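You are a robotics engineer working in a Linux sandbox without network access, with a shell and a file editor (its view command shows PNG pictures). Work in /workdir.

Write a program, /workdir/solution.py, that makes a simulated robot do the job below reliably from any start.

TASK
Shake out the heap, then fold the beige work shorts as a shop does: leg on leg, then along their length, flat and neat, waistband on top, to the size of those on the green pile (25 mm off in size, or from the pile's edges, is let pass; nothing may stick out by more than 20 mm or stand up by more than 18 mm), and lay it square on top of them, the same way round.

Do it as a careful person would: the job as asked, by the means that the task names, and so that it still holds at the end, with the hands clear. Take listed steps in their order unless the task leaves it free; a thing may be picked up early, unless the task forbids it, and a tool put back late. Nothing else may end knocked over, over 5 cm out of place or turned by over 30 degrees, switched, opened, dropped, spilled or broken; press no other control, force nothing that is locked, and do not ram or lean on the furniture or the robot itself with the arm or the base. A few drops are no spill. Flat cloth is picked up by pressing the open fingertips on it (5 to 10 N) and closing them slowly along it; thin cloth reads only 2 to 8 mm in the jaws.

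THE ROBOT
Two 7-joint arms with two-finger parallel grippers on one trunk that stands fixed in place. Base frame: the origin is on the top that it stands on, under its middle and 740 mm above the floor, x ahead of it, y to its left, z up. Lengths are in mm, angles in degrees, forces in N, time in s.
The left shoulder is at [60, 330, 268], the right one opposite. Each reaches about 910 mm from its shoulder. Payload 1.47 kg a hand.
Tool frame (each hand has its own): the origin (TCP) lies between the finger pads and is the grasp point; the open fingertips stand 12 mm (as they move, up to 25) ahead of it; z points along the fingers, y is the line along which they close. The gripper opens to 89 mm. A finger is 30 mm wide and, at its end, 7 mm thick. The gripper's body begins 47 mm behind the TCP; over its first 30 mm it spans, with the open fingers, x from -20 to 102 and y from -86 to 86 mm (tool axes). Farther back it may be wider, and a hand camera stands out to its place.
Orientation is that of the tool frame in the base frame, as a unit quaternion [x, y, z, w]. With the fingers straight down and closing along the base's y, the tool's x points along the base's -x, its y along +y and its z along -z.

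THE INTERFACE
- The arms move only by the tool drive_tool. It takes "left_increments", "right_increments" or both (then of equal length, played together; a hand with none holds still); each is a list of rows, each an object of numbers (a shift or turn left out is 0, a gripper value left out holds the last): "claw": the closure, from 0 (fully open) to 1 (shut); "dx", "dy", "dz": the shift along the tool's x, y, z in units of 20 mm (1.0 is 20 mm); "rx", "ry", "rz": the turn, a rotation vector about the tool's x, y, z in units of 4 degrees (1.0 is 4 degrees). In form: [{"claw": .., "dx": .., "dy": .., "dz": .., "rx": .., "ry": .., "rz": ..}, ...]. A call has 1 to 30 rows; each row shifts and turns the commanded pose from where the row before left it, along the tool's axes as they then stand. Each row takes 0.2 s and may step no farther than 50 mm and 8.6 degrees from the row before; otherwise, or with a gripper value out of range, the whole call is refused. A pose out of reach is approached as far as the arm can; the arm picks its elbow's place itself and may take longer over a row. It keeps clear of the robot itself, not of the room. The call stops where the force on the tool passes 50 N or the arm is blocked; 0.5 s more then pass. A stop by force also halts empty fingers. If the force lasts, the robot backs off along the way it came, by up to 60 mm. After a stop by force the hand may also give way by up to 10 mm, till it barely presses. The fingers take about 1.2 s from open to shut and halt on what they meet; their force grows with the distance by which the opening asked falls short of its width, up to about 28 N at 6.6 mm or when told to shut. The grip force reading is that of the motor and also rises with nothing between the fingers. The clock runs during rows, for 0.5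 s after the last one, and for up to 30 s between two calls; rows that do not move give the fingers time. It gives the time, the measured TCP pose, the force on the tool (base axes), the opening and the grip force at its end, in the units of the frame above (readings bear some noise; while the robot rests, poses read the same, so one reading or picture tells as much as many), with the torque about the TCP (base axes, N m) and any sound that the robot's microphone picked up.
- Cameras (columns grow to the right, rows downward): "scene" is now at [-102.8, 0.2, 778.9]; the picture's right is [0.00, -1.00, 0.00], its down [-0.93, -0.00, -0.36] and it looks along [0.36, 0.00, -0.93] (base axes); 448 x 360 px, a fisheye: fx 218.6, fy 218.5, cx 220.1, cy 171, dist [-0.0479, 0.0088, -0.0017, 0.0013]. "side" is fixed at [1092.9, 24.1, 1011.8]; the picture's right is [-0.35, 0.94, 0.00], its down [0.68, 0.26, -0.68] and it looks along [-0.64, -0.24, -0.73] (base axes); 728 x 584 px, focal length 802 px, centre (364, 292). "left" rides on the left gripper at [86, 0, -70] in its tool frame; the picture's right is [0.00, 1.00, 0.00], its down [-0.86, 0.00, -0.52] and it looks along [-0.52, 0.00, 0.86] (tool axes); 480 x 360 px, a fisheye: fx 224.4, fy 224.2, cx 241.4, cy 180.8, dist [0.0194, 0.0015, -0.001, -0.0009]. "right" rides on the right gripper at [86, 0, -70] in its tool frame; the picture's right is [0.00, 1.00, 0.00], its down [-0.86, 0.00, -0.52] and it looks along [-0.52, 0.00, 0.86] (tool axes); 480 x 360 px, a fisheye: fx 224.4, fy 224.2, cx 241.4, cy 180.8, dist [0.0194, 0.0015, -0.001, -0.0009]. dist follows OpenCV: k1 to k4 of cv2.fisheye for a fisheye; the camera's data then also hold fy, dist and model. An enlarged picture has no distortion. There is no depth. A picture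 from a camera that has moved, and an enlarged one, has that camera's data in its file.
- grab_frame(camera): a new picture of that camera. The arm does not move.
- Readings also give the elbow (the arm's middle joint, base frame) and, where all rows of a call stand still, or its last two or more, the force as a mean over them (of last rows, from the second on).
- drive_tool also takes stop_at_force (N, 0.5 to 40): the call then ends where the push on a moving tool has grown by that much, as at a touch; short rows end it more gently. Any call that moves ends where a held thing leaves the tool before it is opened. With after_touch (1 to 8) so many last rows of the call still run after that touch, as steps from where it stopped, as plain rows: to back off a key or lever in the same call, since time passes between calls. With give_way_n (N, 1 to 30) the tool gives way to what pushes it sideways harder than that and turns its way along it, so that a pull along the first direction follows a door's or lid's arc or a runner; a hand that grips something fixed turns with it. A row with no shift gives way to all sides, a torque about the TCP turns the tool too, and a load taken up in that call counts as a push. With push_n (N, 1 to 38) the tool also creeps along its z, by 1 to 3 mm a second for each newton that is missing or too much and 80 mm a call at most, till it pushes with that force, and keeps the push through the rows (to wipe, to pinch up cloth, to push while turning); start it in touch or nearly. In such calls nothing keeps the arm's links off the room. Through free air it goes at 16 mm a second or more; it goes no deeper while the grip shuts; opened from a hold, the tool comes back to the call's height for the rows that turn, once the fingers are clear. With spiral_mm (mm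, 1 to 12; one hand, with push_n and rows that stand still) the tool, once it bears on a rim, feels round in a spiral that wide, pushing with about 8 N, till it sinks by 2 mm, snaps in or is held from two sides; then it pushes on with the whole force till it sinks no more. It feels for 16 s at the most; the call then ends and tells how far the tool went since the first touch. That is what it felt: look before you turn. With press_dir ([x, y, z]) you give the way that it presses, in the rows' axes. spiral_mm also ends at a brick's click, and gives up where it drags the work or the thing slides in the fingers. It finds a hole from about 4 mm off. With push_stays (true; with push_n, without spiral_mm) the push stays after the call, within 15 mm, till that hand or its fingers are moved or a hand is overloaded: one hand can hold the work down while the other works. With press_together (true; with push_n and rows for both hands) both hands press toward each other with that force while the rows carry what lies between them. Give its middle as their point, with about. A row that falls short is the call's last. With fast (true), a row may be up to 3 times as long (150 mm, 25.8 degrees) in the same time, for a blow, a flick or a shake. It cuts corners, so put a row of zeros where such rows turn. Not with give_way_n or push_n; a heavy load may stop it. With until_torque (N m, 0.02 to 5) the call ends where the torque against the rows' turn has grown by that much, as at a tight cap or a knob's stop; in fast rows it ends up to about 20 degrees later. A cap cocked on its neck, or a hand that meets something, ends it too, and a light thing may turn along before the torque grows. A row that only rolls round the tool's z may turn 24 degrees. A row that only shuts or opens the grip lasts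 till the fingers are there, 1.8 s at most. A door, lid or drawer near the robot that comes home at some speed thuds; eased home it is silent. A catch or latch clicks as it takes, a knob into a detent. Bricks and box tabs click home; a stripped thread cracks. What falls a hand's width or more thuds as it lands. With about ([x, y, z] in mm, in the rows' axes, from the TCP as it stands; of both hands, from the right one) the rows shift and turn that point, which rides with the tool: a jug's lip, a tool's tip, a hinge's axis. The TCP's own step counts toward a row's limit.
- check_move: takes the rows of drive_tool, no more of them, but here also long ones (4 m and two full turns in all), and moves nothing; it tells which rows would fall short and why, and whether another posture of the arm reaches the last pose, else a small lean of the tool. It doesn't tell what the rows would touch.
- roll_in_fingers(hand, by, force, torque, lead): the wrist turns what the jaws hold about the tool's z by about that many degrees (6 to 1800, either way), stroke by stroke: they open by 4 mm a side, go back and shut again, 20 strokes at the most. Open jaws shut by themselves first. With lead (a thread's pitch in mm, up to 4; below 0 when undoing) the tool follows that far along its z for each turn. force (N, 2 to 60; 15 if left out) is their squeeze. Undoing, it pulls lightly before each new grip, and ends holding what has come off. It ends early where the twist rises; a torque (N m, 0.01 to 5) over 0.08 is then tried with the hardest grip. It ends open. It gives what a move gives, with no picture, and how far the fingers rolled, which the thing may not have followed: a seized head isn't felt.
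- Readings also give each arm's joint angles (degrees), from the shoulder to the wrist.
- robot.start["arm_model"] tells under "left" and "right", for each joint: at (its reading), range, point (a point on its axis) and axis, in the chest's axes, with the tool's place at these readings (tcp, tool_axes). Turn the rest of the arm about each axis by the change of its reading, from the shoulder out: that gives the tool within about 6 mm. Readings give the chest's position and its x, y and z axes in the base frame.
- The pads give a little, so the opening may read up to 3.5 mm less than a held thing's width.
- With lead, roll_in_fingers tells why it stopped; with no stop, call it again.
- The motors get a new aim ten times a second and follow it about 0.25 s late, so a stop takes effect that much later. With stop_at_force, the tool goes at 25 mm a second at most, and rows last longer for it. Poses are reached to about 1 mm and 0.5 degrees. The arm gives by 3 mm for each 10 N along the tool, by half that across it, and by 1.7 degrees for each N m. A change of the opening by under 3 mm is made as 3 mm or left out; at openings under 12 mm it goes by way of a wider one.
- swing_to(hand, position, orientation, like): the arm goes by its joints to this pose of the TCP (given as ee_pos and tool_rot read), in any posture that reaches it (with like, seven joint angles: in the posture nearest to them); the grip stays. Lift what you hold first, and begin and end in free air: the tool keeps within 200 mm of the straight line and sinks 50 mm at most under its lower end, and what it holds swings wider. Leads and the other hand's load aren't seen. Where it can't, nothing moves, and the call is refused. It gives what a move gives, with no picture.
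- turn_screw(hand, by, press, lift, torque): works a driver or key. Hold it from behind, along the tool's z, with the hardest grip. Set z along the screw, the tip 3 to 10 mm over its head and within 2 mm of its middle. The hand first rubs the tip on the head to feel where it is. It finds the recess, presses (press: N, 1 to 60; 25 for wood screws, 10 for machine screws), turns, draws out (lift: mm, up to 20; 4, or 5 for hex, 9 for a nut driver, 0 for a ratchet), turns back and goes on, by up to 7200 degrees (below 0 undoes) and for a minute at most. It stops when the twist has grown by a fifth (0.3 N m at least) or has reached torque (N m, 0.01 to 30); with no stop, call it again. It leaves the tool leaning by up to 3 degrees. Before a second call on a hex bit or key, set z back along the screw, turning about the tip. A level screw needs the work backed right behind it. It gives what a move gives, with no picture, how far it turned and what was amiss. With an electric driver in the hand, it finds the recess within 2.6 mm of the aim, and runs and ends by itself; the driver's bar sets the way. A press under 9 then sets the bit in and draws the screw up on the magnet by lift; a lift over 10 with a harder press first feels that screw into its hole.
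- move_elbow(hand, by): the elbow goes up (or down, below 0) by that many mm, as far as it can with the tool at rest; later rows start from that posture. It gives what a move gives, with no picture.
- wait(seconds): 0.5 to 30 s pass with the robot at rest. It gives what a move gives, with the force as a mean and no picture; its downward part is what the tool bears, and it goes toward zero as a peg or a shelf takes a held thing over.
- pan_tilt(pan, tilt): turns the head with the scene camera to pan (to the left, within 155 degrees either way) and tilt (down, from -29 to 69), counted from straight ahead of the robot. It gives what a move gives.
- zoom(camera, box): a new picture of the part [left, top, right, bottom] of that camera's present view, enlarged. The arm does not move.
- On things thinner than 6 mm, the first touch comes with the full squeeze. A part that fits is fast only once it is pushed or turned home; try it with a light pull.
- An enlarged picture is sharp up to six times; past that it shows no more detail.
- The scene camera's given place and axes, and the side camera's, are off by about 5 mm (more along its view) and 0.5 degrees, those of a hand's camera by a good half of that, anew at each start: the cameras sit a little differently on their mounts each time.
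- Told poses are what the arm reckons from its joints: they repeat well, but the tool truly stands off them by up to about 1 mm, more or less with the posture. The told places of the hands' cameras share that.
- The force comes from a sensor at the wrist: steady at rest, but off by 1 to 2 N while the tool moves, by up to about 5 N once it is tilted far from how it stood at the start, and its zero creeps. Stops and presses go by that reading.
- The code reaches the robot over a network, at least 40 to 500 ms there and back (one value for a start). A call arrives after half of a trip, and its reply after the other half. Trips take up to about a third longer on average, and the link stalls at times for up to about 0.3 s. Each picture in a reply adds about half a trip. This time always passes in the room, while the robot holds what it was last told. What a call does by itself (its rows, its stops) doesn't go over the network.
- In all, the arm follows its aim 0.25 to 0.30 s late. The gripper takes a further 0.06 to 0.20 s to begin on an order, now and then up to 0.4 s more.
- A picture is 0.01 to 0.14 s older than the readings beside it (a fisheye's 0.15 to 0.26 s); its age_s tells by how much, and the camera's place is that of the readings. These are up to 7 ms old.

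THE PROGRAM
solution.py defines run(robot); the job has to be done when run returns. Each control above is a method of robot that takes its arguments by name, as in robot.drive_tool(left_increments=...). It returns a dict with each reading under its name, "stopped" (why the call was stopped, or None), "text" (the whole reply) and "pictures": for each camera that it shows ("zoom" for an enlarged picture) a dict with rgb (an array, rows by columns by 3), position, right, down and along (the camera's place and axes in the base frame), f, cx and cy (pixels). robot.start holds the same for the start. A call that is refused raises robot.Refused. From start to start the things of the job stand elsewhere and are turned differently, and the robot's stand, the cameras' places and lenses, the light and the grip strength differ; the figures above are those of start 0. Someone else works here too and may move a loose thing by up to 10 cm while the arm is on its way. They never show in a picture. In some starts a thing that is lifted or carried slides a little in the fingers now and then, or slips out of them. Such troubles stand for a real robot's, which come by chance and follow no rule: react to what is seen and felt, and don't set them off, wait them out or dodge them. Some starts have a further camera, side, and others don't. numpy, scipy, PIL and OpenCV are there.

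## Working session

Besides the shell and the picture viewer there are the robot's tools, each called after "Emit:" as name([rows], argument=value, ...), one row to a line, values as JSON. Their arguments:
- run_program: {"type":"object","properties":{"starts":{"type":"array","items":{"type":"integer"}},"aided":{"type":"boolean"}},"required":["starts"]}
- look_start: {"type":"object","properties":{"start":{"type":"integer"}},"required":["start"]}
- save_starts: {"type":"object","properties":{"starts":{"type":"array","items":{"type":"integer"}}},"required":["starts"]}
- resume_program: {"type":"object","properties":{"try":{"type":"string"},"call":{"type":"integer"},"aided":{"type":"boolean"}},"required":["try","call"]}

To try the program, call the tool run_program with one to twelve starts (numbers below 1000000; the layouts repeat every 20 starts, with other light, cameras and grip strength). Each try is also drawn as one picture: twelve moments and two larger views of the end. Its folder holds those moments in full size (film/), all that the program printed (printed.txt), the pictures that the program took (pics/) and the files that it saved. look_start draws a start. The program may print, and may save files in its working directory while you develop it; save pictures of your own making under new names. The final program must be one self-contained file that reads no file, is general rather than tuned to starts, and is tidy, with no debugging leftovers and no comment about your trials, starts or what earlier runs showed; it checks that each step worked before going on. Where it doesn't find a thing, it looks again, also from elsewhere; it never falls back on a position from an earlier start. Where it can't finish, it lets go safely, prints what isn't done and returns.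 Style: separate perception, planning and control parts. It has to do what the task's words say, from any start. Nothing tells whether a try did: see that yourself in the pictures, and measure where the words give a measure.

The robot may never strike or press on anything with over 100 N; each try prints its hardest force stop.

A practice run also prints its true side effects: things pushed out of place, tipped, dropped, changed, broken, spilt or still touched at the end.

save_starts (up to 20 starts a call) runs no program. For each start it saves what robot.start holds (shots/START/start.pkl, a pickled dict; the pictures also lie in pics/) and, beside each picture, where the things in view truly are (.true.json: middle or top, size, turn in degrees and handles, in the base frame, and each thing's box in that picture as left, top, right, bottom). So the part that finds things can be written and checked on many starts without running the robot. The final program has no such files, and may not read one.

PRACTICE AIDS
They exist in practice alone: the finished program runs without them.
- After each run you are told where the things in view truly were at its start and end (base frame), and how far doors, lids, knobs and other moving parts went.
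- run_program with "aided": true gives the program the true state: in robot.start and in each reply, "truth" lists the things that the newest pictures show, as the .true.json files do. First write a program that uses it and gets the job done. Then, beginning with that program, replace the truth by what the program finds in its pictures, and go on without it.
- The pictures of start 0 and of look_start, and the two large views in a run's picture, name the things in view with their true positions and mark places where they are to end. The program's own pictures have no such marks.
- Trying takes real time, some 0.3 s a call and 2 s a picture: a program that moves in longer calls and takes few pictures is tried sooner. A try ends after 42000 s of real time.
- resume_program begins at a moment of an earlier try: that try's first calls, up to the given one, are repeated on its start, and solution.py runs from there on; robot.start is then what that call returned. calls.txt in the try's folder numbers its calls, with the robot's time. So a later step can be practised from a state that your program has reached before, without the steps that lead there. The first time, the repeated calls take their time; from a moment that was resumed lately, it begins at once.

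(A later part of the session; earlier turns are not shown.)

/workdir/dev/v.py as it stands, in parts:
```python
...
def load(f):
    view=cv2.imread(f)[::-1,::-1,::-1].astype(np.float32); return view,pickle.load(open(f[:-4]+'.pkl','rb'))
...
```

```bash
cd /workdir; sed -n 331,640p dev/d_job.py; cat dev/z_debug.py dev/x_exp.py dev/x_r.py dev/mk.sh dev/strip.py
```

```text
        if isinstance(grip, EndGrip):
            grip.trails += 1
        self.park(other(hand))
        arms.move({hand: ways[:1]})
        arms.make_room(hand, ways[1:], 25)
        arms.move({hand: ways[1:2]})
        trouble(self, 'hang', hand)  # debug
        arms.move({hand: [ways[1] - [0, 0, 70, 0, 0, 0], ways[1]] * 2}, step=100, fast=True)
        arms.move({hand: ways[2:3]})
        arms.call('wait', seconds=.5)
        arms.move({hand: ways[3:]}, room=10)
        if not isinstance(grip, EndGrip):
            self.let_go([hand])

    def take_and_trail(self, grip):
        self.take([grip], {grip.hand: trail_path(grip, grip.above(TOUCH_Z), self.edge, self.pile)})
        self.trail(grip)

    def is_fresh(self, xy):
        """Whether these places are off the pile and have not been tried."""
        return np.all([self.pile.beyond(xy) > 15] + [np.linalg.norm(xy - place, axis=-1) > 45 for place in self.tried], 0)

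    def ease(self, grip):
        """How well a hand gets at its grip, with the other hand parked. Fingers that lean out of the cloth pinch badly."""
        parked = self.arms.chains[other(grip.hand)].best_posture([PARK[other(grip.hand)]])[0]
        room, lean = self.arms.foresee(grip.hand, grip.approach(), parked)[1], grip.above(TOUCH_Z)[4:]
        return min(room, 35) - np.linalg.norm(lean) - 6 * max(0, -lean @ grip.inward)

    def easiest(self, kind, spot):
        """This kind of grip with the hand that gets at the spot better, or None if neither does."""
        eases = {grip: self.ease(grip) for grip in (kind(hand, spot) for hand in HANDS[::1 if spot.tip[1] > -80 else -1])}
        log('eases', spot.tip, [(grip.hand, round(grip.yaw), round(ease)) for grip, ease in eases.items()])
        return max(eases, key=eases.get) if max(eases.values()) > 0 else None

    def likely_ends(self, scene):
        """Gives, the likeliest first, the corners not yet tried that may be ends of the waistband."""
        corners = sorted(scene.corners, key=Corner.merit, reverse=True)
        just_left = [scene.corner_at(place) for place in self.ends.values() if corners]
        for corner in just_left + [corner for corner in corners if self.hold is None or corner.is_likely()]:
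            if self.is_fresh(corner.tip):
                self.tried.append(corner.tip)
                yield corner

    def take_from_heap(self, scene):
        """Takes a likely end of the waistband, with the camera facing along the band, or fetches it for the hand of that side."""
        for corner in self.likely_ends(scene):
            own, helper = EndGrip(corner.hand(), corner, bearing(corner.band)), Grip(other(corner.hand()), corner)
            log('first', own.hand, own.xy, own.yaw, bearing(corner.inward), 'ease', self.ease(own), self.ease(helper))
            if self.ease(own) > 15:
                return self.take_and_trail(own)
            if self.ease(helper) > -10:
                return self.fetch(helper, scene)
        self.hang_by_far_tip(scene)

    def take_one_end(self, scene):
        for corner in self.likely_ends(scene):
            if grip := self.easiest(EndGrip, corner):
                return self.take_and_trail(grip)
        self.hang_by_far_tip(scene)

    def fetch(self, grip, scene):
        ways = {grip.hand: fetching_path(grip, scene.points.mean(0))}
        self.take([grip], ways)
        self.arms.move(ways, step=30)
        self.tried, self.ends = [], {grip.hand: self.arms.tip(grip.hand)}
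        self.let_go([grip.hand])

    def hang_by_far_tip(self, scene):
        """Trails the shorts by the place farthest from the last hold. From a hem, an end of the waistband hangs low."""
        distances = np.linalg.norm(scene.rim - (BASE['right'] if self.hold is None else self.hold), axis=1)
        for _ in range(8):
            tip = Corner(scene.rim, np.argmax(distances * self.is_fresh(scene.rim) * (scene.rim[:, 0] < self.edge - 40)))
            self.tried.append(tip.tip)
            log('far tip')
            if grip := self.easiest(partial(Grip, bite=PLEAT), tip):
                return self.take_and_trail(grip)
        self.tried = []
        self.pull_out(scene, (350, 0), 0)

    def pull_out(self, scene, near, level):
        """Takes the shorts by a tuft well inside their outline, and trails them over the table."""
        hand = 'left' if scene.points[:, 1].mean() > 0 else 'right'
        log('pull_out', hand)
        self.take_and_trail(Grip(hand, scene.thick_spot(near), TUFT, level=level))

    def take_other_end(self, scene):
        """Takes the waistband's far end and spreads the shorts. If it is hidden, they are trailed again another way round."""
        anchor, holder = self.anchor, self.arms.tip(self.anchor.hand)
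        merit = partial(far_end_merit, holder=holder, scene=scene, trails=anchor.trails)
        corner = max((corner for corner in scene.corners if self.is_fresh(corner.tip)), key=merit, default=None)
        log('far ends', np.array([merit(corner) for corner in scene.corners]))
        if corner is None or merit(corner) < -3:
            mistaken = any(corner.is_sure() and np.linalg.norm(corner.tip - holder) > WAIST + 40 for corner in scene.corners)
            if not mistaken and anchor.trails < len(TURNS[anchor.camera]):
                return self.trail(anchor)
            self.let_go([anchor.hand])
            return self.take_one_end(scene)
        if len(corner.free_edges) == 1 and not self.drawn_out:
            return self.draw_out(BrimGrip(other(anchor.hand), corner))
        self.tried.append(corner.tip)
        corner.band = unit(holder - corner.tip)
        log('second', corner.tip, np.linalg.norm(corner.tip - holder))
        self.take_and_spread([anchor, EndGrip(other(anchor.hand), corner, bearing(-corner.band))])

    def draw_out(self, grip):
        self.drawn_out, ways = True, {grip.hand: grip.drawing_path()}
        log('draw_out', grip.xy)
        self.take([grip], ways)
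        self.arms.move(ways, step=20)
        self.let_go([grip.hand])

    def take_and_spread(self, grips):
        """Spreads the shorts by these two grips. If they turn out not to be the waistband's ends, one of them trails on."""
        spread, new = Spread(self.edge, self.pile, grips), [grip for grip in grips if grip.hand not in self.arms.holding]
        self.take(new, {grip.hand: [grip.above(200), *spread.preview[grip.hand]] for grip in new})
        convincing = grips[1].spot.is_likely()
        if WAIST - (80 if convincing else 50) < self.lift_and_stretch(spread) < WAIST + 20:
            return self.shake_and_lay(spread)
        kept, dropped = grips[::-1] if convincing and grips[0].trails > 1 else grips
        self.arms.move(spread.ways(spread.hang, np.clip(self.arms.span() - 60, 190, 300)))
        self.let_go([dropped.hand])
        self.trail(kept)

    def lift_and_stretch(self, spread):
        """Lifts the shorts with both hands and feels how much cloth there is between them."""
        arms = self.arms
        arms.move({hand: [reach(hand, arms.tip(hand), 200, arms.pose(hand)[3])] for hand in HANDS})
        arms.move(spread.ways(spread.hang, np.clip(arms.span() - 10, 190, 320)))
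        for hand in HANDS:
            arms.make_room(hand, spread.preview[hand], 15)
        span = self.stretch(heading(90), TENSION, WAIST + 35)
        log('span', span - 3)
        return span

    def shake_and_lay(self, spread):
        arms, span = self.arms, self.arms.span() - 3
        self.spreads += 1
        for grip in arms.holding.values():
            grip.trails = 0
        arms.move(spread.ways(spread.hang, span - 10))
        trouble(self, 'spread')  # debug
        arms.move(spread.ways(spread.shake, span - 10), step=120, fast=True)
        arms.move(spread.ways(spread.draw, span), step=35)
        self.ends = {hand: arms.tip(hand) for hand in HANDS}
        self.tried, self.hold = [], np.mean(list(self.ends.values()), 0)
        self.let_go()

    def shake_out(self):
        """One step toward shorts that lie flat. Gives their lay once they do."""
        scene = self.survey()
        if self.pile is None:
            self.find_pile(GRID[largest(scene.colours['green'])])
        if self.anchor:
            return self.take_other_end(scene)
        if np.mean(self.pile.beyond(scene.points) < 0) > .25:
            return self.pull_out(self.look_at_packet(), self.pile.frame.place(0, 150), PILE_TOP + 15)
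        if len(self.ends) == 2 and scene.corners:
            lay = Lay(scene, self.ends)
            if lay.is_flat(leeway=np.interp(self.clock, (.4 * PATIENCE, .8 * PATIENCE), (1, 2))):
                return lay
            if not lay.is_wide():
                self.ends = {}
            if lay.shows_waist() and self.spreads < 2:
                return self.take_and_spread([EndGrip(hand, lay.corners[hand], 90) for hand in HANDS[::-1]])
        return self.take_from_heap(scene) if self.hold is None else self.take_one_end(scene)

    # Folding

    def fold_leg_on_leg(self, lay):
        """Turns the right half over onto the left one. Gives the halved shorts as they then lie."""
        frame = lay.frame
        along = min(420, frame.local(np.array([self.edge - 30, frame.origin[1] - 270]))[0])
        grips = [Grip('right', frame.edge_spot(lay.scene.rim, along, -1)), EndGrip('left', lay.corners['right'])]
        ways = {grip.hand: turning_path(grip, frame, {'left': 0, 'right': 25}[grip.hand]) for grip in grips}
        log('F1')
        self.arms.stretched = {'right'}
        self.take(grips, ways)
        self.ends = {}
        trouble(self, 'F1', ways=ways)  # debug
        self.arms.move(ways, step=30)
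        self.let_go()
        self.find_pile(self.pile.points)
        halved, _ = self.look('right', [frame.place(210, 150), *LOOKOUTS], partial(Scene, level=18))
        note(self, halved, 'half')
        if lay.halving_error(halved) > 35:
            raise Setback('the legs do not lie on each other')
        return halved

    def fold_onto_pile(self, lay, halved):
        """Lifts the halved shorts by both ends of the second fold and draws the two hanging parts onto the pile."""
        arms, pile, grips = self.arms, self.pile, cross_fold_grips(lay, halved)
        lift = {grip.hand: lifting_path(grip, lay.frame, pile) for grip in grips}
        log('F2', [grip.spot.tip for grip in grips])
        arms.stretched = {'right'}
        self.take(grips, {hand: lift[hand] + laying_path(hand, pile, 200) for hand in HANDS})
        arms.move(lift, step=30)
        span = self.stretch(lay.frame.axes[1], 2.5, arms.span() + 200) - 4
        log('span', span)
        ways = {hand: laying_path(hand, pile, span) for hand in HANDS}
        arms.move({hand: way[:1] for hand, way in ways.items()}, step=30)
        trouble(self, 'F2')  # debug
        arms.move({hand: way[1:] for hand, way in ways.items()}, step=25)
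        self.let_go(z=220)

    # Flattening

    def pat(self, places, turn):
        arms, yaw = self.arms, self.pile.frame.angle + turn
        ends = patting_path([places[0], places[-1]], yaw)
        arms.begin('left', [ends[0] + [0, 0, 90, 0, 0, 0], *ends])
        arms.jaws({'left': 0})
        for first in range(0, len(places), 4):
            try:
                arms.move({'left': patting_path(places[first:first + 4], yaw)}, step=49)
            except Setback:
                log('HARD PAT')
                arms.rise(['left'])
        arms.rise(['left'], 220)

    def measure_relief(self, packet):
        near, right, far, left = packet.extent
        bounds = np.array([packet.frame.place(along, across) for along in (near, far) for across in (right, left - 25)])
        views = [viewpoint(packet.frame.place(*place), 340) for place in ((210, 55), (210, 195), (100, 125))]
        self.arms.begin('left', views)
        self.arms.jaws({'left': 80})
        pictures = []
        for view in views:
            self.arms.move({'left': [view]})
            pictures.append(self.enlarge('left', box_over(self.picture('left'), bounds, PILE_TOP + 35)))
        keep_stereo(self, packet, pictures)  # debug
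        return Relief(packet, pictures)

    def pat_flat(self, packet):
        """Pats the whole top, then the humps that are left. Gives how far the highest one still stands up."""
        places = patting_places(packet)
        for turn in (90, 0, 90, 45):
            self.pat(places, turn)
            relief = self.measure_relief(packet)
            if relief.rise.max() < 11:
                break
            places = relief.humps(8)
        return relief.rise.max()

    def checked_packet(self, most):
        """Looks at the shorts on the pile, and once more from elsewhere before it finds them badly laid."""
        for aside in (0, 90):
            packet = self.look_at_packet(aside)
            if packet.misfit <= most:
                return packet
        raise Flaw(f'the folded shorts are {packet.misfit:.0f} mm off the edges or the size of the pile')

    def finish(self):
        rise = self.pat_flat(self.checked_packet(MOST_MISFIT + 2))
        misfit = self.checked_packet(MOST_MISFIT).misfit
        if rise > MOST_RISE:
            raise Flaw(f'the folded shorts stand up by {rise:.0f} mm')
        print(f'The shorts lie folded on the pile, {misfit:.0f} mm off its edges or size at most, and stand up by {rise:.0f} mm.')

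    def advance(self):
        """Does the next step. True once the job is done."""
        if self.folded:
            self.finish()
            return True
        if lay := self.shake_out():
            self.fold_onto_pile(lay, self.fold_leg_on_leg(lay))
            self.folded = True
        return False

    def work(self, steps=60):
        """Gives what went wrong last, or None once the job is done."""
        failure, setbacks = 'the shorts do not come to lie flat', 0
        for _ in range(steps):
            if self.clock > PATIENCE and not self.folded or setbacks > 8:
                break
            try:
                if setbacks:
                    self.recover(keep=setbacks < 3)
                if self.advance():
                    return None
                setbacks = 0
            except Flaw as flaw:
                log('FLAW', flaw)
                self.folded = False
                if self.clock > .75 * PATIENCE:
                    return str(flaw)
            except Setback as setback:
                log('SETBACK', setback)
                failure, setbacks = str(setback), setbacks + 1
                if setbacks > 1:
                    self.ends.pop('left', None)
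                elif not isinstance(setback, Miss):
                    self.tried = self.tried[:-1]
        return failure

    def clear_away(self):
        for step in (self.recover, partial(self.recover, keep=False), *(partial(self.park, hand) for hand in HANDS)):
            with suppress(Setback):
                step()


def run(robot):
    job = Job(robot)
    failure = job.work()
    job.clear_away()
    if failure:
        print(f'Not done: the shorts do not lie neatly folded on the pile; {failure}.')


import time, pickle, os
T0=time.time(); LOG=open('log.txt','w'); np.set_printoptions(precision=1,suppress=True,linewidth=250)
START=int(os.getcwd().split('start')[-1]) if 'start' in os.getcwd() else 0
BUDGET=[650]
def log(*a): print(*a,file=LOG,flush=True)
class Out(BaseException): pass
_call=Arms.call
def call(self,name,**k):
    try: st=_call(self,name,**k)
    except Refusal as e: log('REFUSED',name,k.get('hand'),np.round(k.get('position',0)),np.round(k.get('like',0)),e); raise
    log('t=%.1f r=%.0f %s'%(self.state['clock'],time.time()-T0,name[:5]),*['%s%s F%s w%.1f g%.0f m%.0f'%(h[0].upper(),np.round(self.pose(h)).astype(int).tolist(),self.read(h,'contact_force'),self.read(h,'width'),self.read(h,'grasp_force'),self.chains[h].room(self.read(h,'joint angles'))) for h in HANDS],(st or '')[:100],'|',*[self.read(h,'joint angles').round().astype(int).tolist() for h in HANDS],'gap %.0f'%gap(*[self.chains[h].body(self.read(h,'joint angles')) for h in HANDS]))
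    return st
Arms.call=call
def truth(rep,name='beige'):
    t=[t for t in rep.get('truth',[]) or [] if name in t['name']]
    return max(t,key=lambda k:k['centre'][2]) if t else None
LAST={}
def _enlarge(self,hand,box):
    rep=self.robot.zoom(camera=hand,box=box)
    for n in ('beige','green'):
        if truth(rep,n): LAST[n]=truth(rep,n)
    return rep['pictures']['zoom']
Job.enlarge=_enlarge
def brief(t):
    if t: log('   own',np.array(t['own_corners']).astype(int).tolist(),'neck',t['neck'],'open',t['lies_open'],'top',t['top_z'],'corners',np.array(t['corners']).astype(int).tolist())
    return t
NS=[0]
def keep(view,info=None):
    NS[0]+=1; cv2.imwrite('view%02d.png'%NS[0],np.clip(view,0,255).astype(np.uint8)[::-1,::-1,::-1]); pickle.dump(info,open('view%02d.pkl'%NS[0],'wb'))
def note(job,sc,tag):
    t=LAST.pop('beige',None); p=job.pile
    keep(sc.view,dict(t=t,V=tag,edge=job.edge,green=LAST.get('green'),pile=p and p.rim,frame=p and (p.frame.origin,p.frame.angle),corners=[dict(c.__dict__) for c in sc.corners]))
    def lab(c):
        if not t: return ''
        d=np.linalg.norm(np.array(t['own_corners'])[:,:2]-c.tip,axis=1); return 'hhAB'[d.argmin()] if d.min()<26 else '-'
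    log('VIEW',NS[0],tag,'t=%.0f'%job.arms.state['clock'],*(['%s%s w%.0f a%.0f'%(lab(c),c.tip.round().astype(int),c.stitches,c.angle) for c in sc.corners] if tag=='survey' else [])); brief(t)
    if tag=='survey' and job.arms.state['clock']>BUDGET[0]: raise Out()
def peek(job,box=None):
    brief(truth(job.robot.zoom(camera='scene',box=box) if box else job.robot.grab_frame(camera='left')))
_run=run
def run(robot):
    if 'arm_model' not in robot.start: robot.start['arm_model']=pickle.load(open('/workdir/shots/3/start.pkl','rb'))['arm_model']
    vary()
    try: _run(robot)
    except Out: log('OUT OF BUDGET')
NST=[0]
def keep_stereo(job,packet,pictures):
    NST[0]+=1; t=LAST.get('beige'); log('STEREO',NST[0],'t=%.0f'%job.arms.state['clock'],'top',t and t['top_z'])
    pickle.dump((pictures,packet.frame.origin,packet.frame.angle,t,packet.rim),open('stereo_%d.pkl'%NST[0],'wb'))
def vary(): BUDGET[0]=700
def trouble(*a,**k): pass
_shake=Job.shake_out
def shake_out(job):
    lay=_shake(job)
    if lay:
        log('FLAT t=%.0f'%job.clock)
        if job.clock>520: raise Out()
    return lay
Job.shake_out=shake_out
_fin=Job.finish
def fin(job): _fin(job); log('DONE t=%.0f'%job.clock)
Job.finish=fin
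def vary(): pass
def trouble(*a,**k): pass
def resume(robot,k=2,run='051'):
    job=Job(robot); i=pickle.load(open('/workdir/runs/%s_start%d/view%02d.pkl'%(run,START,k),'rb'))
    p=job.pile=Pile.__new__(Pile); p.frame=Frame(*i['frame']); p.rim=p.points=i['pile']; p.extent=p.frame.extent(p.rim); job.edge=i['edge']
    return job,job.arms,p.frame
def held(hand,camera,trails):
    g=EndGrip.__new__(EndGrip); g.hand,g.camera,g.trails=hand,camera,trails; return g
_shake=Job.shake_out
def shake_out(job):
    if _shake(job): log('FLAT t=%.0f'%job.clock); raise Out()
Job.shake_out=shake_out
def _run(robot):
    job,a,F=resume(robot); G=[held('right','facing',1),held('left','averted',0)]
    a.holding={g.hand:g for g in G}; BUDGET[0]=job.clock+200
    for h in HANDS: robot.grab_frame(camera=h)
    robot.pan_tilt(pan=0,tilt=25); peek(job,[120,80,330,280])
    job.shake_and_lay(Spread(job.edge,job.pile,G)); job.work()
#!/bin/bash
cd /workdir/dev; cat a_head.py b_see.py c_arms.py d_job.py z_debug.py ${1:-x_exp.py} > ../solution.py; python3 -m pyflakes ../solution.py 2>/dev/null | head; python3 -c "import ast;ast.parse(open('../solution.py').read())"
import re,sys,ast
src=''.join(open('/workdir/dev/'+f).read() for f in ('a_head.py','b_see.py','c_arms.py','d_job.py'))
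out=[l for l in src.splitlines() if not re.match(r'\s*(log|note|peek|trouble)\(',l) and not l.endswith('# debug')]
text='\n'.join(out)+'\n'; ast.parse(text)
open(sys.argv[1] if len(sys.argv)>1 else '/workdir/solution.py','w').write(text); print(len(out),'lines; longest',max(map(len,out)))
```

```bash
cd /workdir; cat tmp/sub.py; cat dev/mock.py; cat tmp/t_bl.py; cat tmp/sum.py; cat tmp/ov.py; ls runs/053_start126 runs/053_start128
```

```text
def sub(f,*pairs):
    s=open(f).read()
    for a,b in pairs:
        assert s.count(a)==1,(f,a,s.count(a)); s=s.replace(a,b)
    open(f,'w').write(s)
import sys,pickle,copy,types
src=''.join(open('/workdir/dev/'+f).read() for f in ('a_head.py','b_see.py','c_arms.py','d_job.py')); exec(src)
np.set_printoptions(precision=0,suppress=True,linewidth=220)
S=pickle.load(open('/workdir/shots/3/start.pkl','rb'))
log=lambda *a:(print("   ",*a) if a[0] in ("make_room","refused","pair_room") else None); brief=note=peek=trouble=lambda *a,**k:None
class Mock:
    class Refused(Exception): pass
    def __init__(s):
        s.ch={h:Chain(h,S) for h in HANDS}; s.q={h:s.ch[h].best_posture([PARK[h]])[0] for h in HANDS}; s.start=dict(S); s.start.update(s.rep()); s.reset()
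    def reset(s): s.worst={h:(999,None) for h in HANDS}; s.miss=(0,None); s.gap=(999,None)
    def rep(s,st=None):
        r=dict(stopped=st,clock=0)
        for h in HANDS:
            t,R,_,_=s.ch[h].forward(s.q[h]); r.update({h+'_ee_pos':t,h+'_tool_rot':Rot.from_matrix(R).as_quat(),h+'_joint angles':s.q[h],h+'_width':4.5,h+'_grasp_force':28,h+'_contact_force':[0,0,0]})
        return r
    def note(s):
        b={h:s.ch[h].body(s.q[h]) for h in HANDS}; T=[s.ch[h].forward(s.q[h])[0].round().tolist() for h in HANDS]
        g=min(cdist(b['left'][0],b['right'][0]).min()-100,cdist(b['left'][1],b['right'][0]).min()-55,cdist(b['left'][0],b['right'][1]).min()-55,cdist(b['left'][1],b['right'][1]).min()-15)
        if g<s.gap[0]: s.gap=(round(g),T)
        for h,t in zip(HANDS,T):
            r=s.ch[h].room(s.q[h])
            if r<s.worst[h][0]: s.worst[h]=(round(r),t,s.q[h].round().astype(int).tolist())
    def swing_to(s,hand,position,orientation,like):
        if hand in s.job.arms.holding: print('    swing holding',hand,np.round(position),(np.array(like)-s.q[hand]).round())
        s.q[hand]=np.array(like); s.note(); return s.rep()
    def wait(s,**k): return s.rep()
    def zoom(s,**k): return s.rep()
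    def grab_frame(s,**k): return s.rep()
    def drive_tool(s,**k):
        cur={h:list(s.ch[h].forward(s.q[h])[:2]) for h in HANDS}; hs=[h for h in HANDS if h+'_increments' in k]
        for i in range(len(k[hs[0]+'_increments'])):
            for h in hs:
                r=k[h+'_increments'][i]; d=np.array([r.get(n,0) for n in ('dx','dy','dz')])*20; w=np.array([r.get(n,0) for n in ('rx','ry','rz')])*4
                f=3 if k.get('fast') else 1; assert np.linalg.norm(d)<=50*f and np.linalg.norm(w)<=8.6*f,(d,w)
                cur[h][0]=cur[h][0]+cur[h][1]@d; cur[h][1]=cur[h][1]@Rot.from_rotvec(w,degrees=True).as_matrix()
                s.q[h],m=s.ch[h].solve(s.q[h],pose_of(cur[h][0],Rot.from_matrix(cur[h][1]).as_quat(),0),12)
                if m>s.miss[0]: s.miss=(round(m),h,cur[h][0].round().tolist())
            s.note()
            if 'stop_at_force' in k and len(hs)==1 and cur['left'][0][1]-cur['right'][0][1]>(345 if cur['left'][0][2]>450 else 200) and cur['left'][0][2]>300: return s.rep('as was asked')
        return s.rep()
    def report(s,tag): print(tag,'L',s.worst['left'] if s.worst['left'][0]<25 else s.worst['left'][0],'R',s.worst['right'] if s.worst['right'][0]<25 else s.worst['right'][0],'gap',s.gap if s.gap[0]<30 else s.gap[0],'miss',s.miss if s.miss[0]>1 else 0); s.reset()
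def fake_scene(poly,E):
    m=np.zeros(GRID.shape[:2],np.uint8); cv2.fillPoly(m,[(np.array(poly)-ORIGIN)[:,::-1].astype(np.int32)],1); m=(m>0)&(GRID[...,0]<E+10)
    return types.SimpleNamespace(cloth=m,rim=outline(m),edge=E)

def corner(tip,inw,band=1):
    c=Corner.__new__(Corner); Spot.__init__(c,np.array(tip,float),heading(inw)); c.band=band*left_of(c.inward); c.stitches=12; c.angle=93; c.free_edges=[]; return c
def make(E,po,ang):
    r=Mock(); j=Job(r); r.job=j; j.edge=E; j.confirm=lambda g:None
    F=Frame(np.array(po,float),ang); rim=np.array([F.place(a,b) for a in (0,270) for b in (0,300)])
    j.pile=types.SimpleNamespace(frame=F,points=rim,rim=rim,extent=F.extent(rim)); return r,j
def attempt(r,tag,f):
    try: f()
    except Setback as e: tag+=' SETBACK %s'%e
    r.report(tag)
def goto(j,hand,place): j.park(other(hand)); j.arms.begin(hand,[viewpoint(place)])
import sys; sys.argv=['']; __name__='x'
exec(open('/workdir/dev/v.py').read()); log=lambda *a:None
out=[]
for f in sorted(glob.glob('runs/03[3-7]_start*/view01.png')+glob.glob('runs/05[13]_start*/view01.png')):
    view,i=load(f); sc=scene_of(view); W=np.array(i['t']['own_corners'])[:,:2]; row=[]
    bend=bends(sc.rim,18); idx=np.flatnonzero((bend>35)&(bend==ndi.maximum_filter1d(bend,41,mode='wrap')))
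    for k in idx:
        c=Corner(sc.rim,k); o=min(i['corners'],key=lambda o:np.linalg.norm(o['tip']-c.tip))
        if np.linalg.norm(o['tip']-c.tip)>6: continue
        w=(k+np.arange(-4,5))%len(sc.rim); 
        row.append((np.linalg.norm(W[3]-c.tip)<26,o.get('stitches',0),c.angle,bends(sc.rim,4)[w].max(),bends(sc.rim,8)[w].max(),bend[k]))
    out.append((f,np.array(row,float)))
pickle.dump(out,open('tmp/bl.pkl','wb'))
import sys,re
for d in sys.argv[1:]:
    o=[]; last=''
    for l in open(d+'/log.txt'):
        n=re.findall(r'-?\d+\.?\d*(?:e-?\d+)?',l)
        if l.startswith('t='): last=l
        elif l.startswith('span'): o.append('sp%.0f(w%s)'%(float(n[0]),'/'.join(re.findall(r' w(\S+)',last))))
        elif l.startswith('lay '): o.append('lay(%.0f,%.0f,%.0f)'%(float(n[4]),float(n[-2]),float(n[-1])))
        elif l.startswith('errors'): o.append('err'+str([round(float(k)) for k in n[:4]]).replace(' ',''))
        elif l.startswith('STEREO'): o.append('top'+l.split()[-1].split('.')[0])
        elif l.startswith('relief'): o[-1]+='/%.0f'%float(n[-1])
        elif l.startswith('trail'): o.append('T'+''.join(k[0] for k in l.split()[1:3])+''.join(l.split()[3:]))
        elif l.startswith('MISS'): o.append('MISS'+''.join(k[0] for k in re.findall(r"'(left|right)'",l)))
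        elif l.startswith(('SETBACK','FLAW','OUT','DONE','HARD','REFUSED')): o.append('<'+l.strip()[:60]+'>')
        elif l.startswith(('draw_out','F1','F2','far tip','pull_out')): o.append(l.split()[0])
    print(d.split('start')[-1],*o,last[:16],'\n')
import sys; A=sys.argv[1:]; __name__='x'
exec(open('/workdir/dev/v.py').read()); import json,os
ims=[]
def crop(view,i,beige):
    g=i['green']; F=Frame(np.array(g['centre'][:2]),g['yaw']-90); s=2
    S=np.arange(185,-185,-1/s); xy=F.origin+np.stack(np.meshgrid(S,S,indexing='ij'),-1)@F.axes
    im=np.dstack([at(view[...,k],xy) for k in (2,1,0)]).astype(np.uint8).copy(); P=lambda l:(int((185-l[1])*s),int((185-l[0])*s))
    cv2.rectangle(im,P((139,158.5)),P((-139,-158.5)),(0,0,255),1)
    if beige:
        for p in i['t']['corners']: cv2.circle(im,P(F.local(np.array(p[:2]))),5,(255,0,0),1)
        for p in i['t']['own_corners']+[i['t']['neck']]: cv2.circle(im,P(F.local(np.array(p[:2]))),2,(0,0,0),-1)
    return im
for R in A:
    view,i=load(sorted(glob.glob(R+'/view*.png'))[-1])
    if R==A[0]:
        Z=sorted(glob.glob(R+'/pics/*.json')); k=[n for n,j in enumerate(Z) if 'left' in j][1]; p=json.load(open(Z[k+1])); p={a:np.array(v) for a,v in p.items()}; p['rgb']=cv2.imread(Z[k+1][:-4]+'png')[...,::-1].copy()
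        ims.append(crop(plan_view([p],32),i,0))
    ims.append(crop(view,i,1))
sheet(ims,2)
runs/053_start126:
calls.txt
film
film.png
log.txt
pics
printed.txt
solution.py
view01.pkl
view01.png
view02.pkl
view02.png
view03.pkl
view03.png
view04.pkl
view04.png
view05.pkl
view05.png
view06.pkl
view06.png
view07.pkl
view07.png
view08.pkl
view08.png
view09.pkl
view09.png
view10.pkl
view10.png
view11.pkl
view11.png
view12.pkl
view12.png
view13.pkl
view13.png
view14.pkl
view14.png
view15.pkl
view15.png
view16.pkl
view16.png
view17.pkl
view17.png
view18.pkl
view18.png

runs/053_start128:
calls.txt
film
film.png
log.txt
pics
printed.txt
solution.py
stereo_1.pkl
stereo_2.pkl
stereo_3.pkl
stereo_4.pkl
view01.pkl
view01.png
view02.pkl
view02.png
view03.pkl
view03.png
view04.pkl
view04.png
view05.pkl
view05.png
view06.pkl
view06.png
```

```bash
cd /workdir; python3 tmp/sum.py runs/051_* runs/053_*; cat runs/053_start128/printed.txt | head -50; cat shots/3/pics/*side.true.json 2>/dev/null | head -150
```

```text
120 Trf0 MISSl sp358(w2.5/2.5/as) lay(364,9,516) F1 F2 sp223(w5.6/2.8/as) err[0,1,-1,1] top62/41 top60/9 err[-2,6,7,2] <DONE t=354> t=358.0 r=2334 s 

123 Trf0 sp340(w1.6/2.9/as) lay(358,8,511) F1 F2 sp207(w6.0/3.6/as) err[-4,0,6,-10] top63/34 top60/36 top60/36 top60/36 top60/37 err[-4,0,10,-10] <FLAW the folded shorts stand up by 37 mm> <OUT OF BUDGET> t=520.5 r=2696 d 

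135 MISSr Trf0 sp345(w2.9/2.9/as) lay(356,6,511) F1 F2 sp235(w4.0/2.3/as) err[-14,-5,-3,-4] top64/13 err[-15,-4,1,-4] <DONE t=429> t=433.7 r=2610 s 

137 Trf0 draw_out sp315(w2.7/2.7/as) Trf90 sp320(w2.7/2.7/as) Trf180 Trf30 sp321(w2.7/2.3/as) Tla180 Tla250 Tla0 Tla150 sp317(w2.7/2.0/as) Tra180 sp313(w3.1/2.0/as) Tra250 <OUT OF BUDGET> t=506.3 r=3653 d 

138 Trf0 sp339(w2.0/2.7/as) lay(357,9,516) F1 F2 sp233(w3.5/8.2/as) err[7,-4,4,-1] top64/16 top62/12 err[6,-1,7,0] <DONE t=420> t=424.9 r=2585 s 

139 Trf0 sp355(w1.6/2.9/as) lay(364,9,513) F1 F2 sp215(w3.2/3.8/as) err[-1,-8,-2,-8] top64/41 top63/40 top62/16 top61/39 top61/40 err[-3,-5,2,-8] <FLAW the folded shorts stand up by 40 mm> <OUT OF BUDGET> t=496.3 r=2860 d 

121 Trf0 sp359(w1.4/2.9/as) lay(358,8,507) F1 F2 sp205(w3.6/2.5/as) err[-6,4,8,9] top70/20 top63/13 top63/14 top63/14 err[-5,6,13,10] <DONE t=566> t=571.6 r=4166 s 

122 Trf0 sp350(w2.0/2.9/as) lay(355,7,503) F1 F2 sp217(w4.8/5.5/as) err[1,2,8,-1] top63/14 top61/10 err[3,3,12,-2] <DONE t=386> t=390.1 r=3286 s 

124 Trf0 draw_out sp335(w2.9/2.4/as) lay(364,5,521) F1 F2 sp205(w5.3/4.8/as) err[-7,-1,-4,9] top64/15 top61/9 err[-5,1,0,10] <DONE t=380> t=385.1 r=3367 s 

125 Trf0 sp366(w1.6/2.0/as) lay(370,7,519) F1 F2 MISSl sp213(w6.5/9.5/as) err[-8,2,-2,11] top71/20 top67/15 top64/16 top64/14 err[-10,5,0,11] <DONE t=488> t=492.8 r=4074 s 

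126 Tlf0 Tlf90 Tlf180 sp279(w2.7/2.7/as) Tra180 sp364(w1.6/2.7/as) lay(0,217,458) MISSl Tla180 Tla250 Tla0 Tla150 sp347(w2.0/2.7/as) lay(335,24,461) sp353(w1.6/2.7/as) lay(371,18,420) Tla180 sp407(w2.7/3.1) Tla250 Tla0 Tla150 sp358(w2.7/2.7/as) <OUT OF BUDGET> t=728.0 r=5886 d 

127 Trf0 sp356(w1.5/2.4/as) lay(366,7,517) F1 F2 sp205(w5.7/3.9/as) err[-3,1,0,-1] top63/14 top63/14 top62/12 top62/13 err[-4,0,6,0] <DONE t=458> t=463.8 r=3768 s 

128 Trf0 sp361(w1.7/2.3/as) lay(367,5,521) F1 F2 sp232(w3.6/2.3/as) err[-11,10,4,19] top67/16 top65/14 top65/14 top65/16 err[-15,8,5,20] <DONE t=495> t=501.3 r=4061 s 

129 Trf0 sp340(w2.0/2.9/as) lay(358,9,510) F1 F2 sp203(w4.1/3.5/as) err[-2,1,5,-6] top69/14 top66/15 top66/14 top64/11 err[-9,-1,3,-5] <DONE t=463> t=467.9 r=3998 s 

130 Trf0 sp349(w2.9/1.9/as) lay(370,8,521) F1 F2 sp202(w7.2/4.0/as) err[-9,-5,-2,-8] top63/12 top61/9 err[-13,-6,0,-8] <DONE t=353> t=358.0 r=3015 s 

131 Trf0 sp358(w2.0/2.0/as) lay(360,7,513) F1 F2 sp205(w3.5/4.0/as) err[-1,-4,8,-12] top62/13 top58/10 err[-1,-7,12,-12] <DONE t=349> t=354.2 r=2960 s 

132 Trf0 sp362(w1.7/2.9/as) lay(362,8,513) F1 F2 sp191(w7.5/3.5/as) err[-2,11,2,8] top70/19 top65/14 top65/17 top64/14 err[-5,5,3,9] <DONE t=469> t=473.6 r=3915 s 

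133 Trf0 draw_out sp335(w2.0/2.7/as) lay(343,6,509) F1 F2 sp218(w3.6/3.6/as) err[-9,-17,-1,-7] top67/18 top65/13 top62/13 top62/10 err[-6,-14,4,-8] <DONE t=443> t=448.0 r=3845 s 

The shorts lie folded on the pile, 20 mm off its edges or size at most, and stand up by 16 mm.
{"time_s": 0.0, "things": [{"name": "beige work shorts", "centre": [380.0, -256.0, 30.0], "corners": [[524.0, -245.0, 10.0], [400.0, -124.0, 10.0], [265.0, -179.0, 10.0], [333.0, -374.0, 1.0]], "top_z": 111.0, "own_corners": [[428.0, -271.0, 1.0], [439.0, -160.0, 1.0], [328.0, -122.0, 4.0], [282.0, -258.0, 3.0]], "lies_open": 0.19, "neck": [369.0, -172.0, 1.0], "box": [238, 405, 515, 584]}]}
```

```bash
cd /workdir; head -c 1500 runs/053_start128/calls.txt; ls runs/053_start128/pics | head; cat dev/v.py; python3 - <<'E'
import pickle,glob,numpy as np
for d in sorted(glob.glob('runs/05[13]_start*')):
    f=sorted(glob.glob(d+'/view*.pkl'))
    I=[pickle.load(open(k,'rb')) for k in f]
    P=[i for i in I if i['V']=='packet']
    if not P: continue
    i=P[1] if len(P)>1 else P[0]; g=i['green']; t=i['t']
    a=np.radians(g['yaw']-90); ax=np.array([[np.cos(a),np.sin(a)],[-np.sin(a),np.cos(a)]])
    L=lambda p:((np.array(p)[...,:2]-g['centre'][:2])@ax.T).round().astype(int).tolist()
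    print(d[-3:],'gyaw %.1f mine %.1f'%(g['yaw']-90,i['frame'][1]),'own',L(t['own_corners']),'neck',L(t['neck']),'c',L(t['centre']),'corn',L(t['corners']))
print(g)
E
```

```text
1 3.3 s swing_to
2 7.1 s swing_to
3 8.8 s drive_tool
4 9.1 s grab_frame
5 11.2 s zoom
6 13.3 s zoom
7 13.8 s zoom
8 14.3 s zoom
9 14.9 s zoom
10 15.4 s zoom
11 15.9 s zoom
12 16.5 s zoom
13 17.0 s zoom
14 17.5 s zoom
15 20.5 s swing_to
16 21.9 s swing_to
17 23.1 s drive_tool
18 23.5 s grab_frame
19 24.2 s zoom
20 26.6 s swing_to
21 30.7 s swing_to
22 32.2 s drive_tool
23 32.5 s grab_frame
24 33.0 s zoom
25 36.3 s drive_tool
26 38.0 s drive_tool
27 46.9 s drive_tool
28 48.0 s drive_tool
29 49.6 s drive_tool
30 51.1 s drive_tool
31 53.8 s drive_tool
32 57.6 s drive_tool
33 59.3 s drive_tool
34 61.4 s drive_tool
35 62.8 s wait
36 67.9 s drive_tool
37 70.7 s swing_to
38 71.8 s drive_tool
39 72.2 s grab_frame
40 74.1 s zoom
41 74.6 s zoom
42 76.7 s zoom
43 77.2 s zoom
44 77.8 s zoom
45 78.3 s zoom
46 80.8 s swing_to
47 82.3 s drive_tool
48 82.7 s grab_frame
49 83.3 s zoom
50 87.0 s drive_tool
51 88.6 s drive_tool
52 97.7 s drive_tool
53 98.8 s drive_tool
54 100.5 s drive_tool
55 101.9 s drive_tool
56 103.8 s drive_tool
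57 106.7 s drive_tool
58 108.8 s swing_to
59 114.8 s drive_tool
60 116.0 s drive_tool
61 118.8 s drive_tool
62 125.9 s drive_tool
63 128.2 s drive_tool
64 130.8 s drive_tool
65 132.5 s drive_tool
66 133.8 s drive_tool
67 137.4 s swing_to
68 141.0 s swing_to
69 142.9 s drive_tool
70 143.2 s grab_frame
71 145.1 s zoom
72 145.6 s zoom
73 146.1 s zoom
74 146.7 s zoom
75 148.8 s zoom
76 149.3 s zoom
77 152.3 s swing_to
78 154.6 s swing_to
79 156.3 s drive_tool
80 156.7 s000_left.json
000_left.png
000_right.json
000_right.png
000_scene.json
000_scene.png
000_side.json
000_side.png
005_right.json
005_right.png
import sys,pickle,glob; sys.path.insert(0,'/workdir/dev')
src=''.join(open('/workdir/dev/'+f).read() for f in ('a_head.py','b_see.py','c_arms.py','d_job.py')); exec(src)
def load(f):
    view=cv2.imread(f)[::-1,::-1,::-1].astype(np.float32); return view,pickle.load(open(f[:-4]+'.pkl','rb'))
def px(xy): return (int(round(1259-(xy[1]+500))),int(round(759-(xy[0]-40))))
def sheet(ims,cols,out='/workdir/tmp/m.png'):
    H=max(i.shape[0] for i in ims);W=max(i.shape[1] for i in ims); M=np.zeros(((len(ims)+cols-1)//cols*H,cols*W,3),np.uint8)
    for k,i in enumerate(ims): M[k//cols*H:k//cols*H+i.shape[0],k%cols*W:k%cols*W+i.shape[1]]=i
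    cv2.imwrite(out,M)
def scene_of(view):
    global plan_view
    plan_view=lambda *a: view
    return Scene([])
def show(f,box=(120,720,-480,330),scale=.55,extra=None):
    view,info=load(f); im=np.ascontiguousarray(view[::-1,::-1,::-1]).astype(np.uint8); lab=f.split('/')[-2][4:].replace('start','s')+' '+f[-6:-4]
    try:
        sc=scene_of(view)
        for p in sc.rim[::3]: im[px(p)[::-1]]=(0,0,255)
        if extra: lab+=extra(sc,im,info)
        else:
            for c in sc.corners: cv2.line(im,px(c.tip),px(c.tip-20*c.inward),(255,255,255),2)
        cv2.line(im,px((sc.edge,700)),px((sc.edge,-480)),(255,255,0),1)
    except Setback as e: lab+=str(e)
    if info and info.get('t'):
        for j,p in enumerate(info['t']['own_corners']): cv2.circle(im,px(p),7,(0,255,0) if j>1 else (255,0,255),2)
        lab+=' %s o%.2f'%(info.get('V',''),info['t']['lies_open'])
    a,b=px((box[1],box[3])),px((box[0],box[2])); im=cv2.resize(im[a[1]:b[1],a[0]:b[0]],None,fx=scale,fy=scale,interpolation=cv2.INTER_AREA)
    cv2.putText(im,lab,(4,14),0,.45,(0,255,255),1); return im
if __name__=='__main__':
    cols=int(sys.argv[1]); sheet([show(f,scale=float(sys.argv[2])) for f in sys.argv[3:]],cols)
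120 gyaw 3.0 mine 1.0 own [[-36, 126], [-70, 146], [-112, 63], [-134, 15]] neck [-119, -116] c [11, -17] corn [[129, -149], [133, 111], [-70, 146], [-126, -141]]
123 gyaw 5.0 mine 2.5 own [[-47, 123], [-79, 113], [-129, 40], [-126, 20]] neck [-116, -140] c [9, -24] corn [[127, -148], [110, 126], [-75, 118], [-120, -147]]
135 gyaw 10.0 mine 8.0 own [[-34, 127], [-80, 138], [-105, 67], [-139, 23]] neck [-128, -111] c [5, -14] corn [[122, -147], [135, 111], [-78, 142], [-139, -135]]
138 gyaw 7.0 mine 5.5 own [[-32, 135], [-73, 125], [-81, 59], [-119, 25]] neck [-107, -123] c [17, -17] corn [[124, -148], [144, 115], [-71, 129], [-115, -135]]
139 gyaw 7.0 mine 5.5 own [[-51, 126], [-80, 108], [-109, 25], [-131, 14]] neck [-113, -160] c [11, -28] corn [[128, -144], [125, 115], [-80, 113], [-117, -158]]
121 gyaw -5.0 mine -7.0 own [[-19, 144], [-48, 147], [-107, 58], [-117, 20]] neck [-119, -135] c [20, -8] corn [[142, 138], [-44, 152], [-121, -143], [132, -130]]
122 gyaw 5.0 mine 2.5 own [[-21, 99], [-45, 147], [-91, 63], [-124, 19]] neck [-131, -124] c [17, -20] corn [[130, -149], [145, 109], [-45, 147], [-132, -142]]
124 gyaw 7.0 mine 5.5 own [[-41, 146], [-79, 127], [-115, 21], [-136, 27]] neck [-115, -136] c [11, -20] corn [[112, -160], [130, 124], [-79, 127], [-124, -141]]
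125 gyaw 0.0 mine -1.5 own [[-34, 148], [-68, 134], [-85, 72], [-138, 27]] neck [-119, -119] c [11, -14] corn [[136, 118], [-68, 134], [-126, -134], [109, -148]]
127 gyaw 3.0 mine 1.0 own [[-47, 137], [-78, 131], [-121, 41], [-131, 13]] neck [-127, -142] c [9, -22] corn [[138, -130], [133, 107], [-78, 131], [-131, -147]]
128 gyaw 3.0 mine 1.0 own [[-10, 154], [-90, 112], [-91, 58], [-147, 29]] neck [-130, -118] c [-4, -10] corn [[110, -129], [135, 145], [-90, 112], [-140, -124]]
129 gyaw -2.0 mine -3.5 own [[-58, 124], [-91, 116], [-92, 26], [-139, 22]] neck [-135, -150] c [5, -22] corn [[134, -122], [101, 132], [-91, 116], [-135, -150]]
130 gyaw 3.0 mine 1.5 own [[-48, 130], [-72, 133], [-152, 16], [-142, 16]] neck [-135, -138] c [2, -27] corn [[116, -153], [112, 122], [-72, 133], [-143, -146]]
131 gyaw 1.0 mine -1.0 own [[-32, 120], [-62, 131], [-122, 37], [-126, 3]] neck [-121, -145] c [17, -27] corn [[139, -153], [136, 107], [-62, 131], [-125, -153]]
132 gyaw 1.0 mine -1.5 own [[-32, 150], [-77, 115], [-87, 36], [-127, 30]] neck [-120, -137] c [12, -20] corn [[135, 125], [-32, 157], [-125, -139], [103, -151]]
133 gyaw 6.0 mine 4.0 own [[-30, 129], [-70, 129], [-107, 42], [-130, -3]] neck [-115, -139] c [13, -31] corn [[126, -165], [129, 116], [-70, 129], [-125, -153]]
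{'name': 'folded green shorts', 'centre': [488.0, 439.0, 24.0], 'size': [317.0, 278.0, 16.0], 'yaw': 96.0, 'tilt': 0, 'foot_top_z': [16.0, 32.0]}
```

```bash
cd /workdir; python3 tmp/ov.py runs/053_start128 runs/053_start121 runs/053_start125 runs/053_start130 runs/053_start129 runs/051_start135; python3 - <<'E'
import cv2
m=cv2.imread('/workdir/tmp/m.png'); print(m.shape); cv2.imwrite('/workdir/tmp/m.png',cv2.resize(m,None,fx=.7,fy=.7,interpolation=cv2.INTER_AREA))
E
```

```text
(2960, 1480, 3)
```

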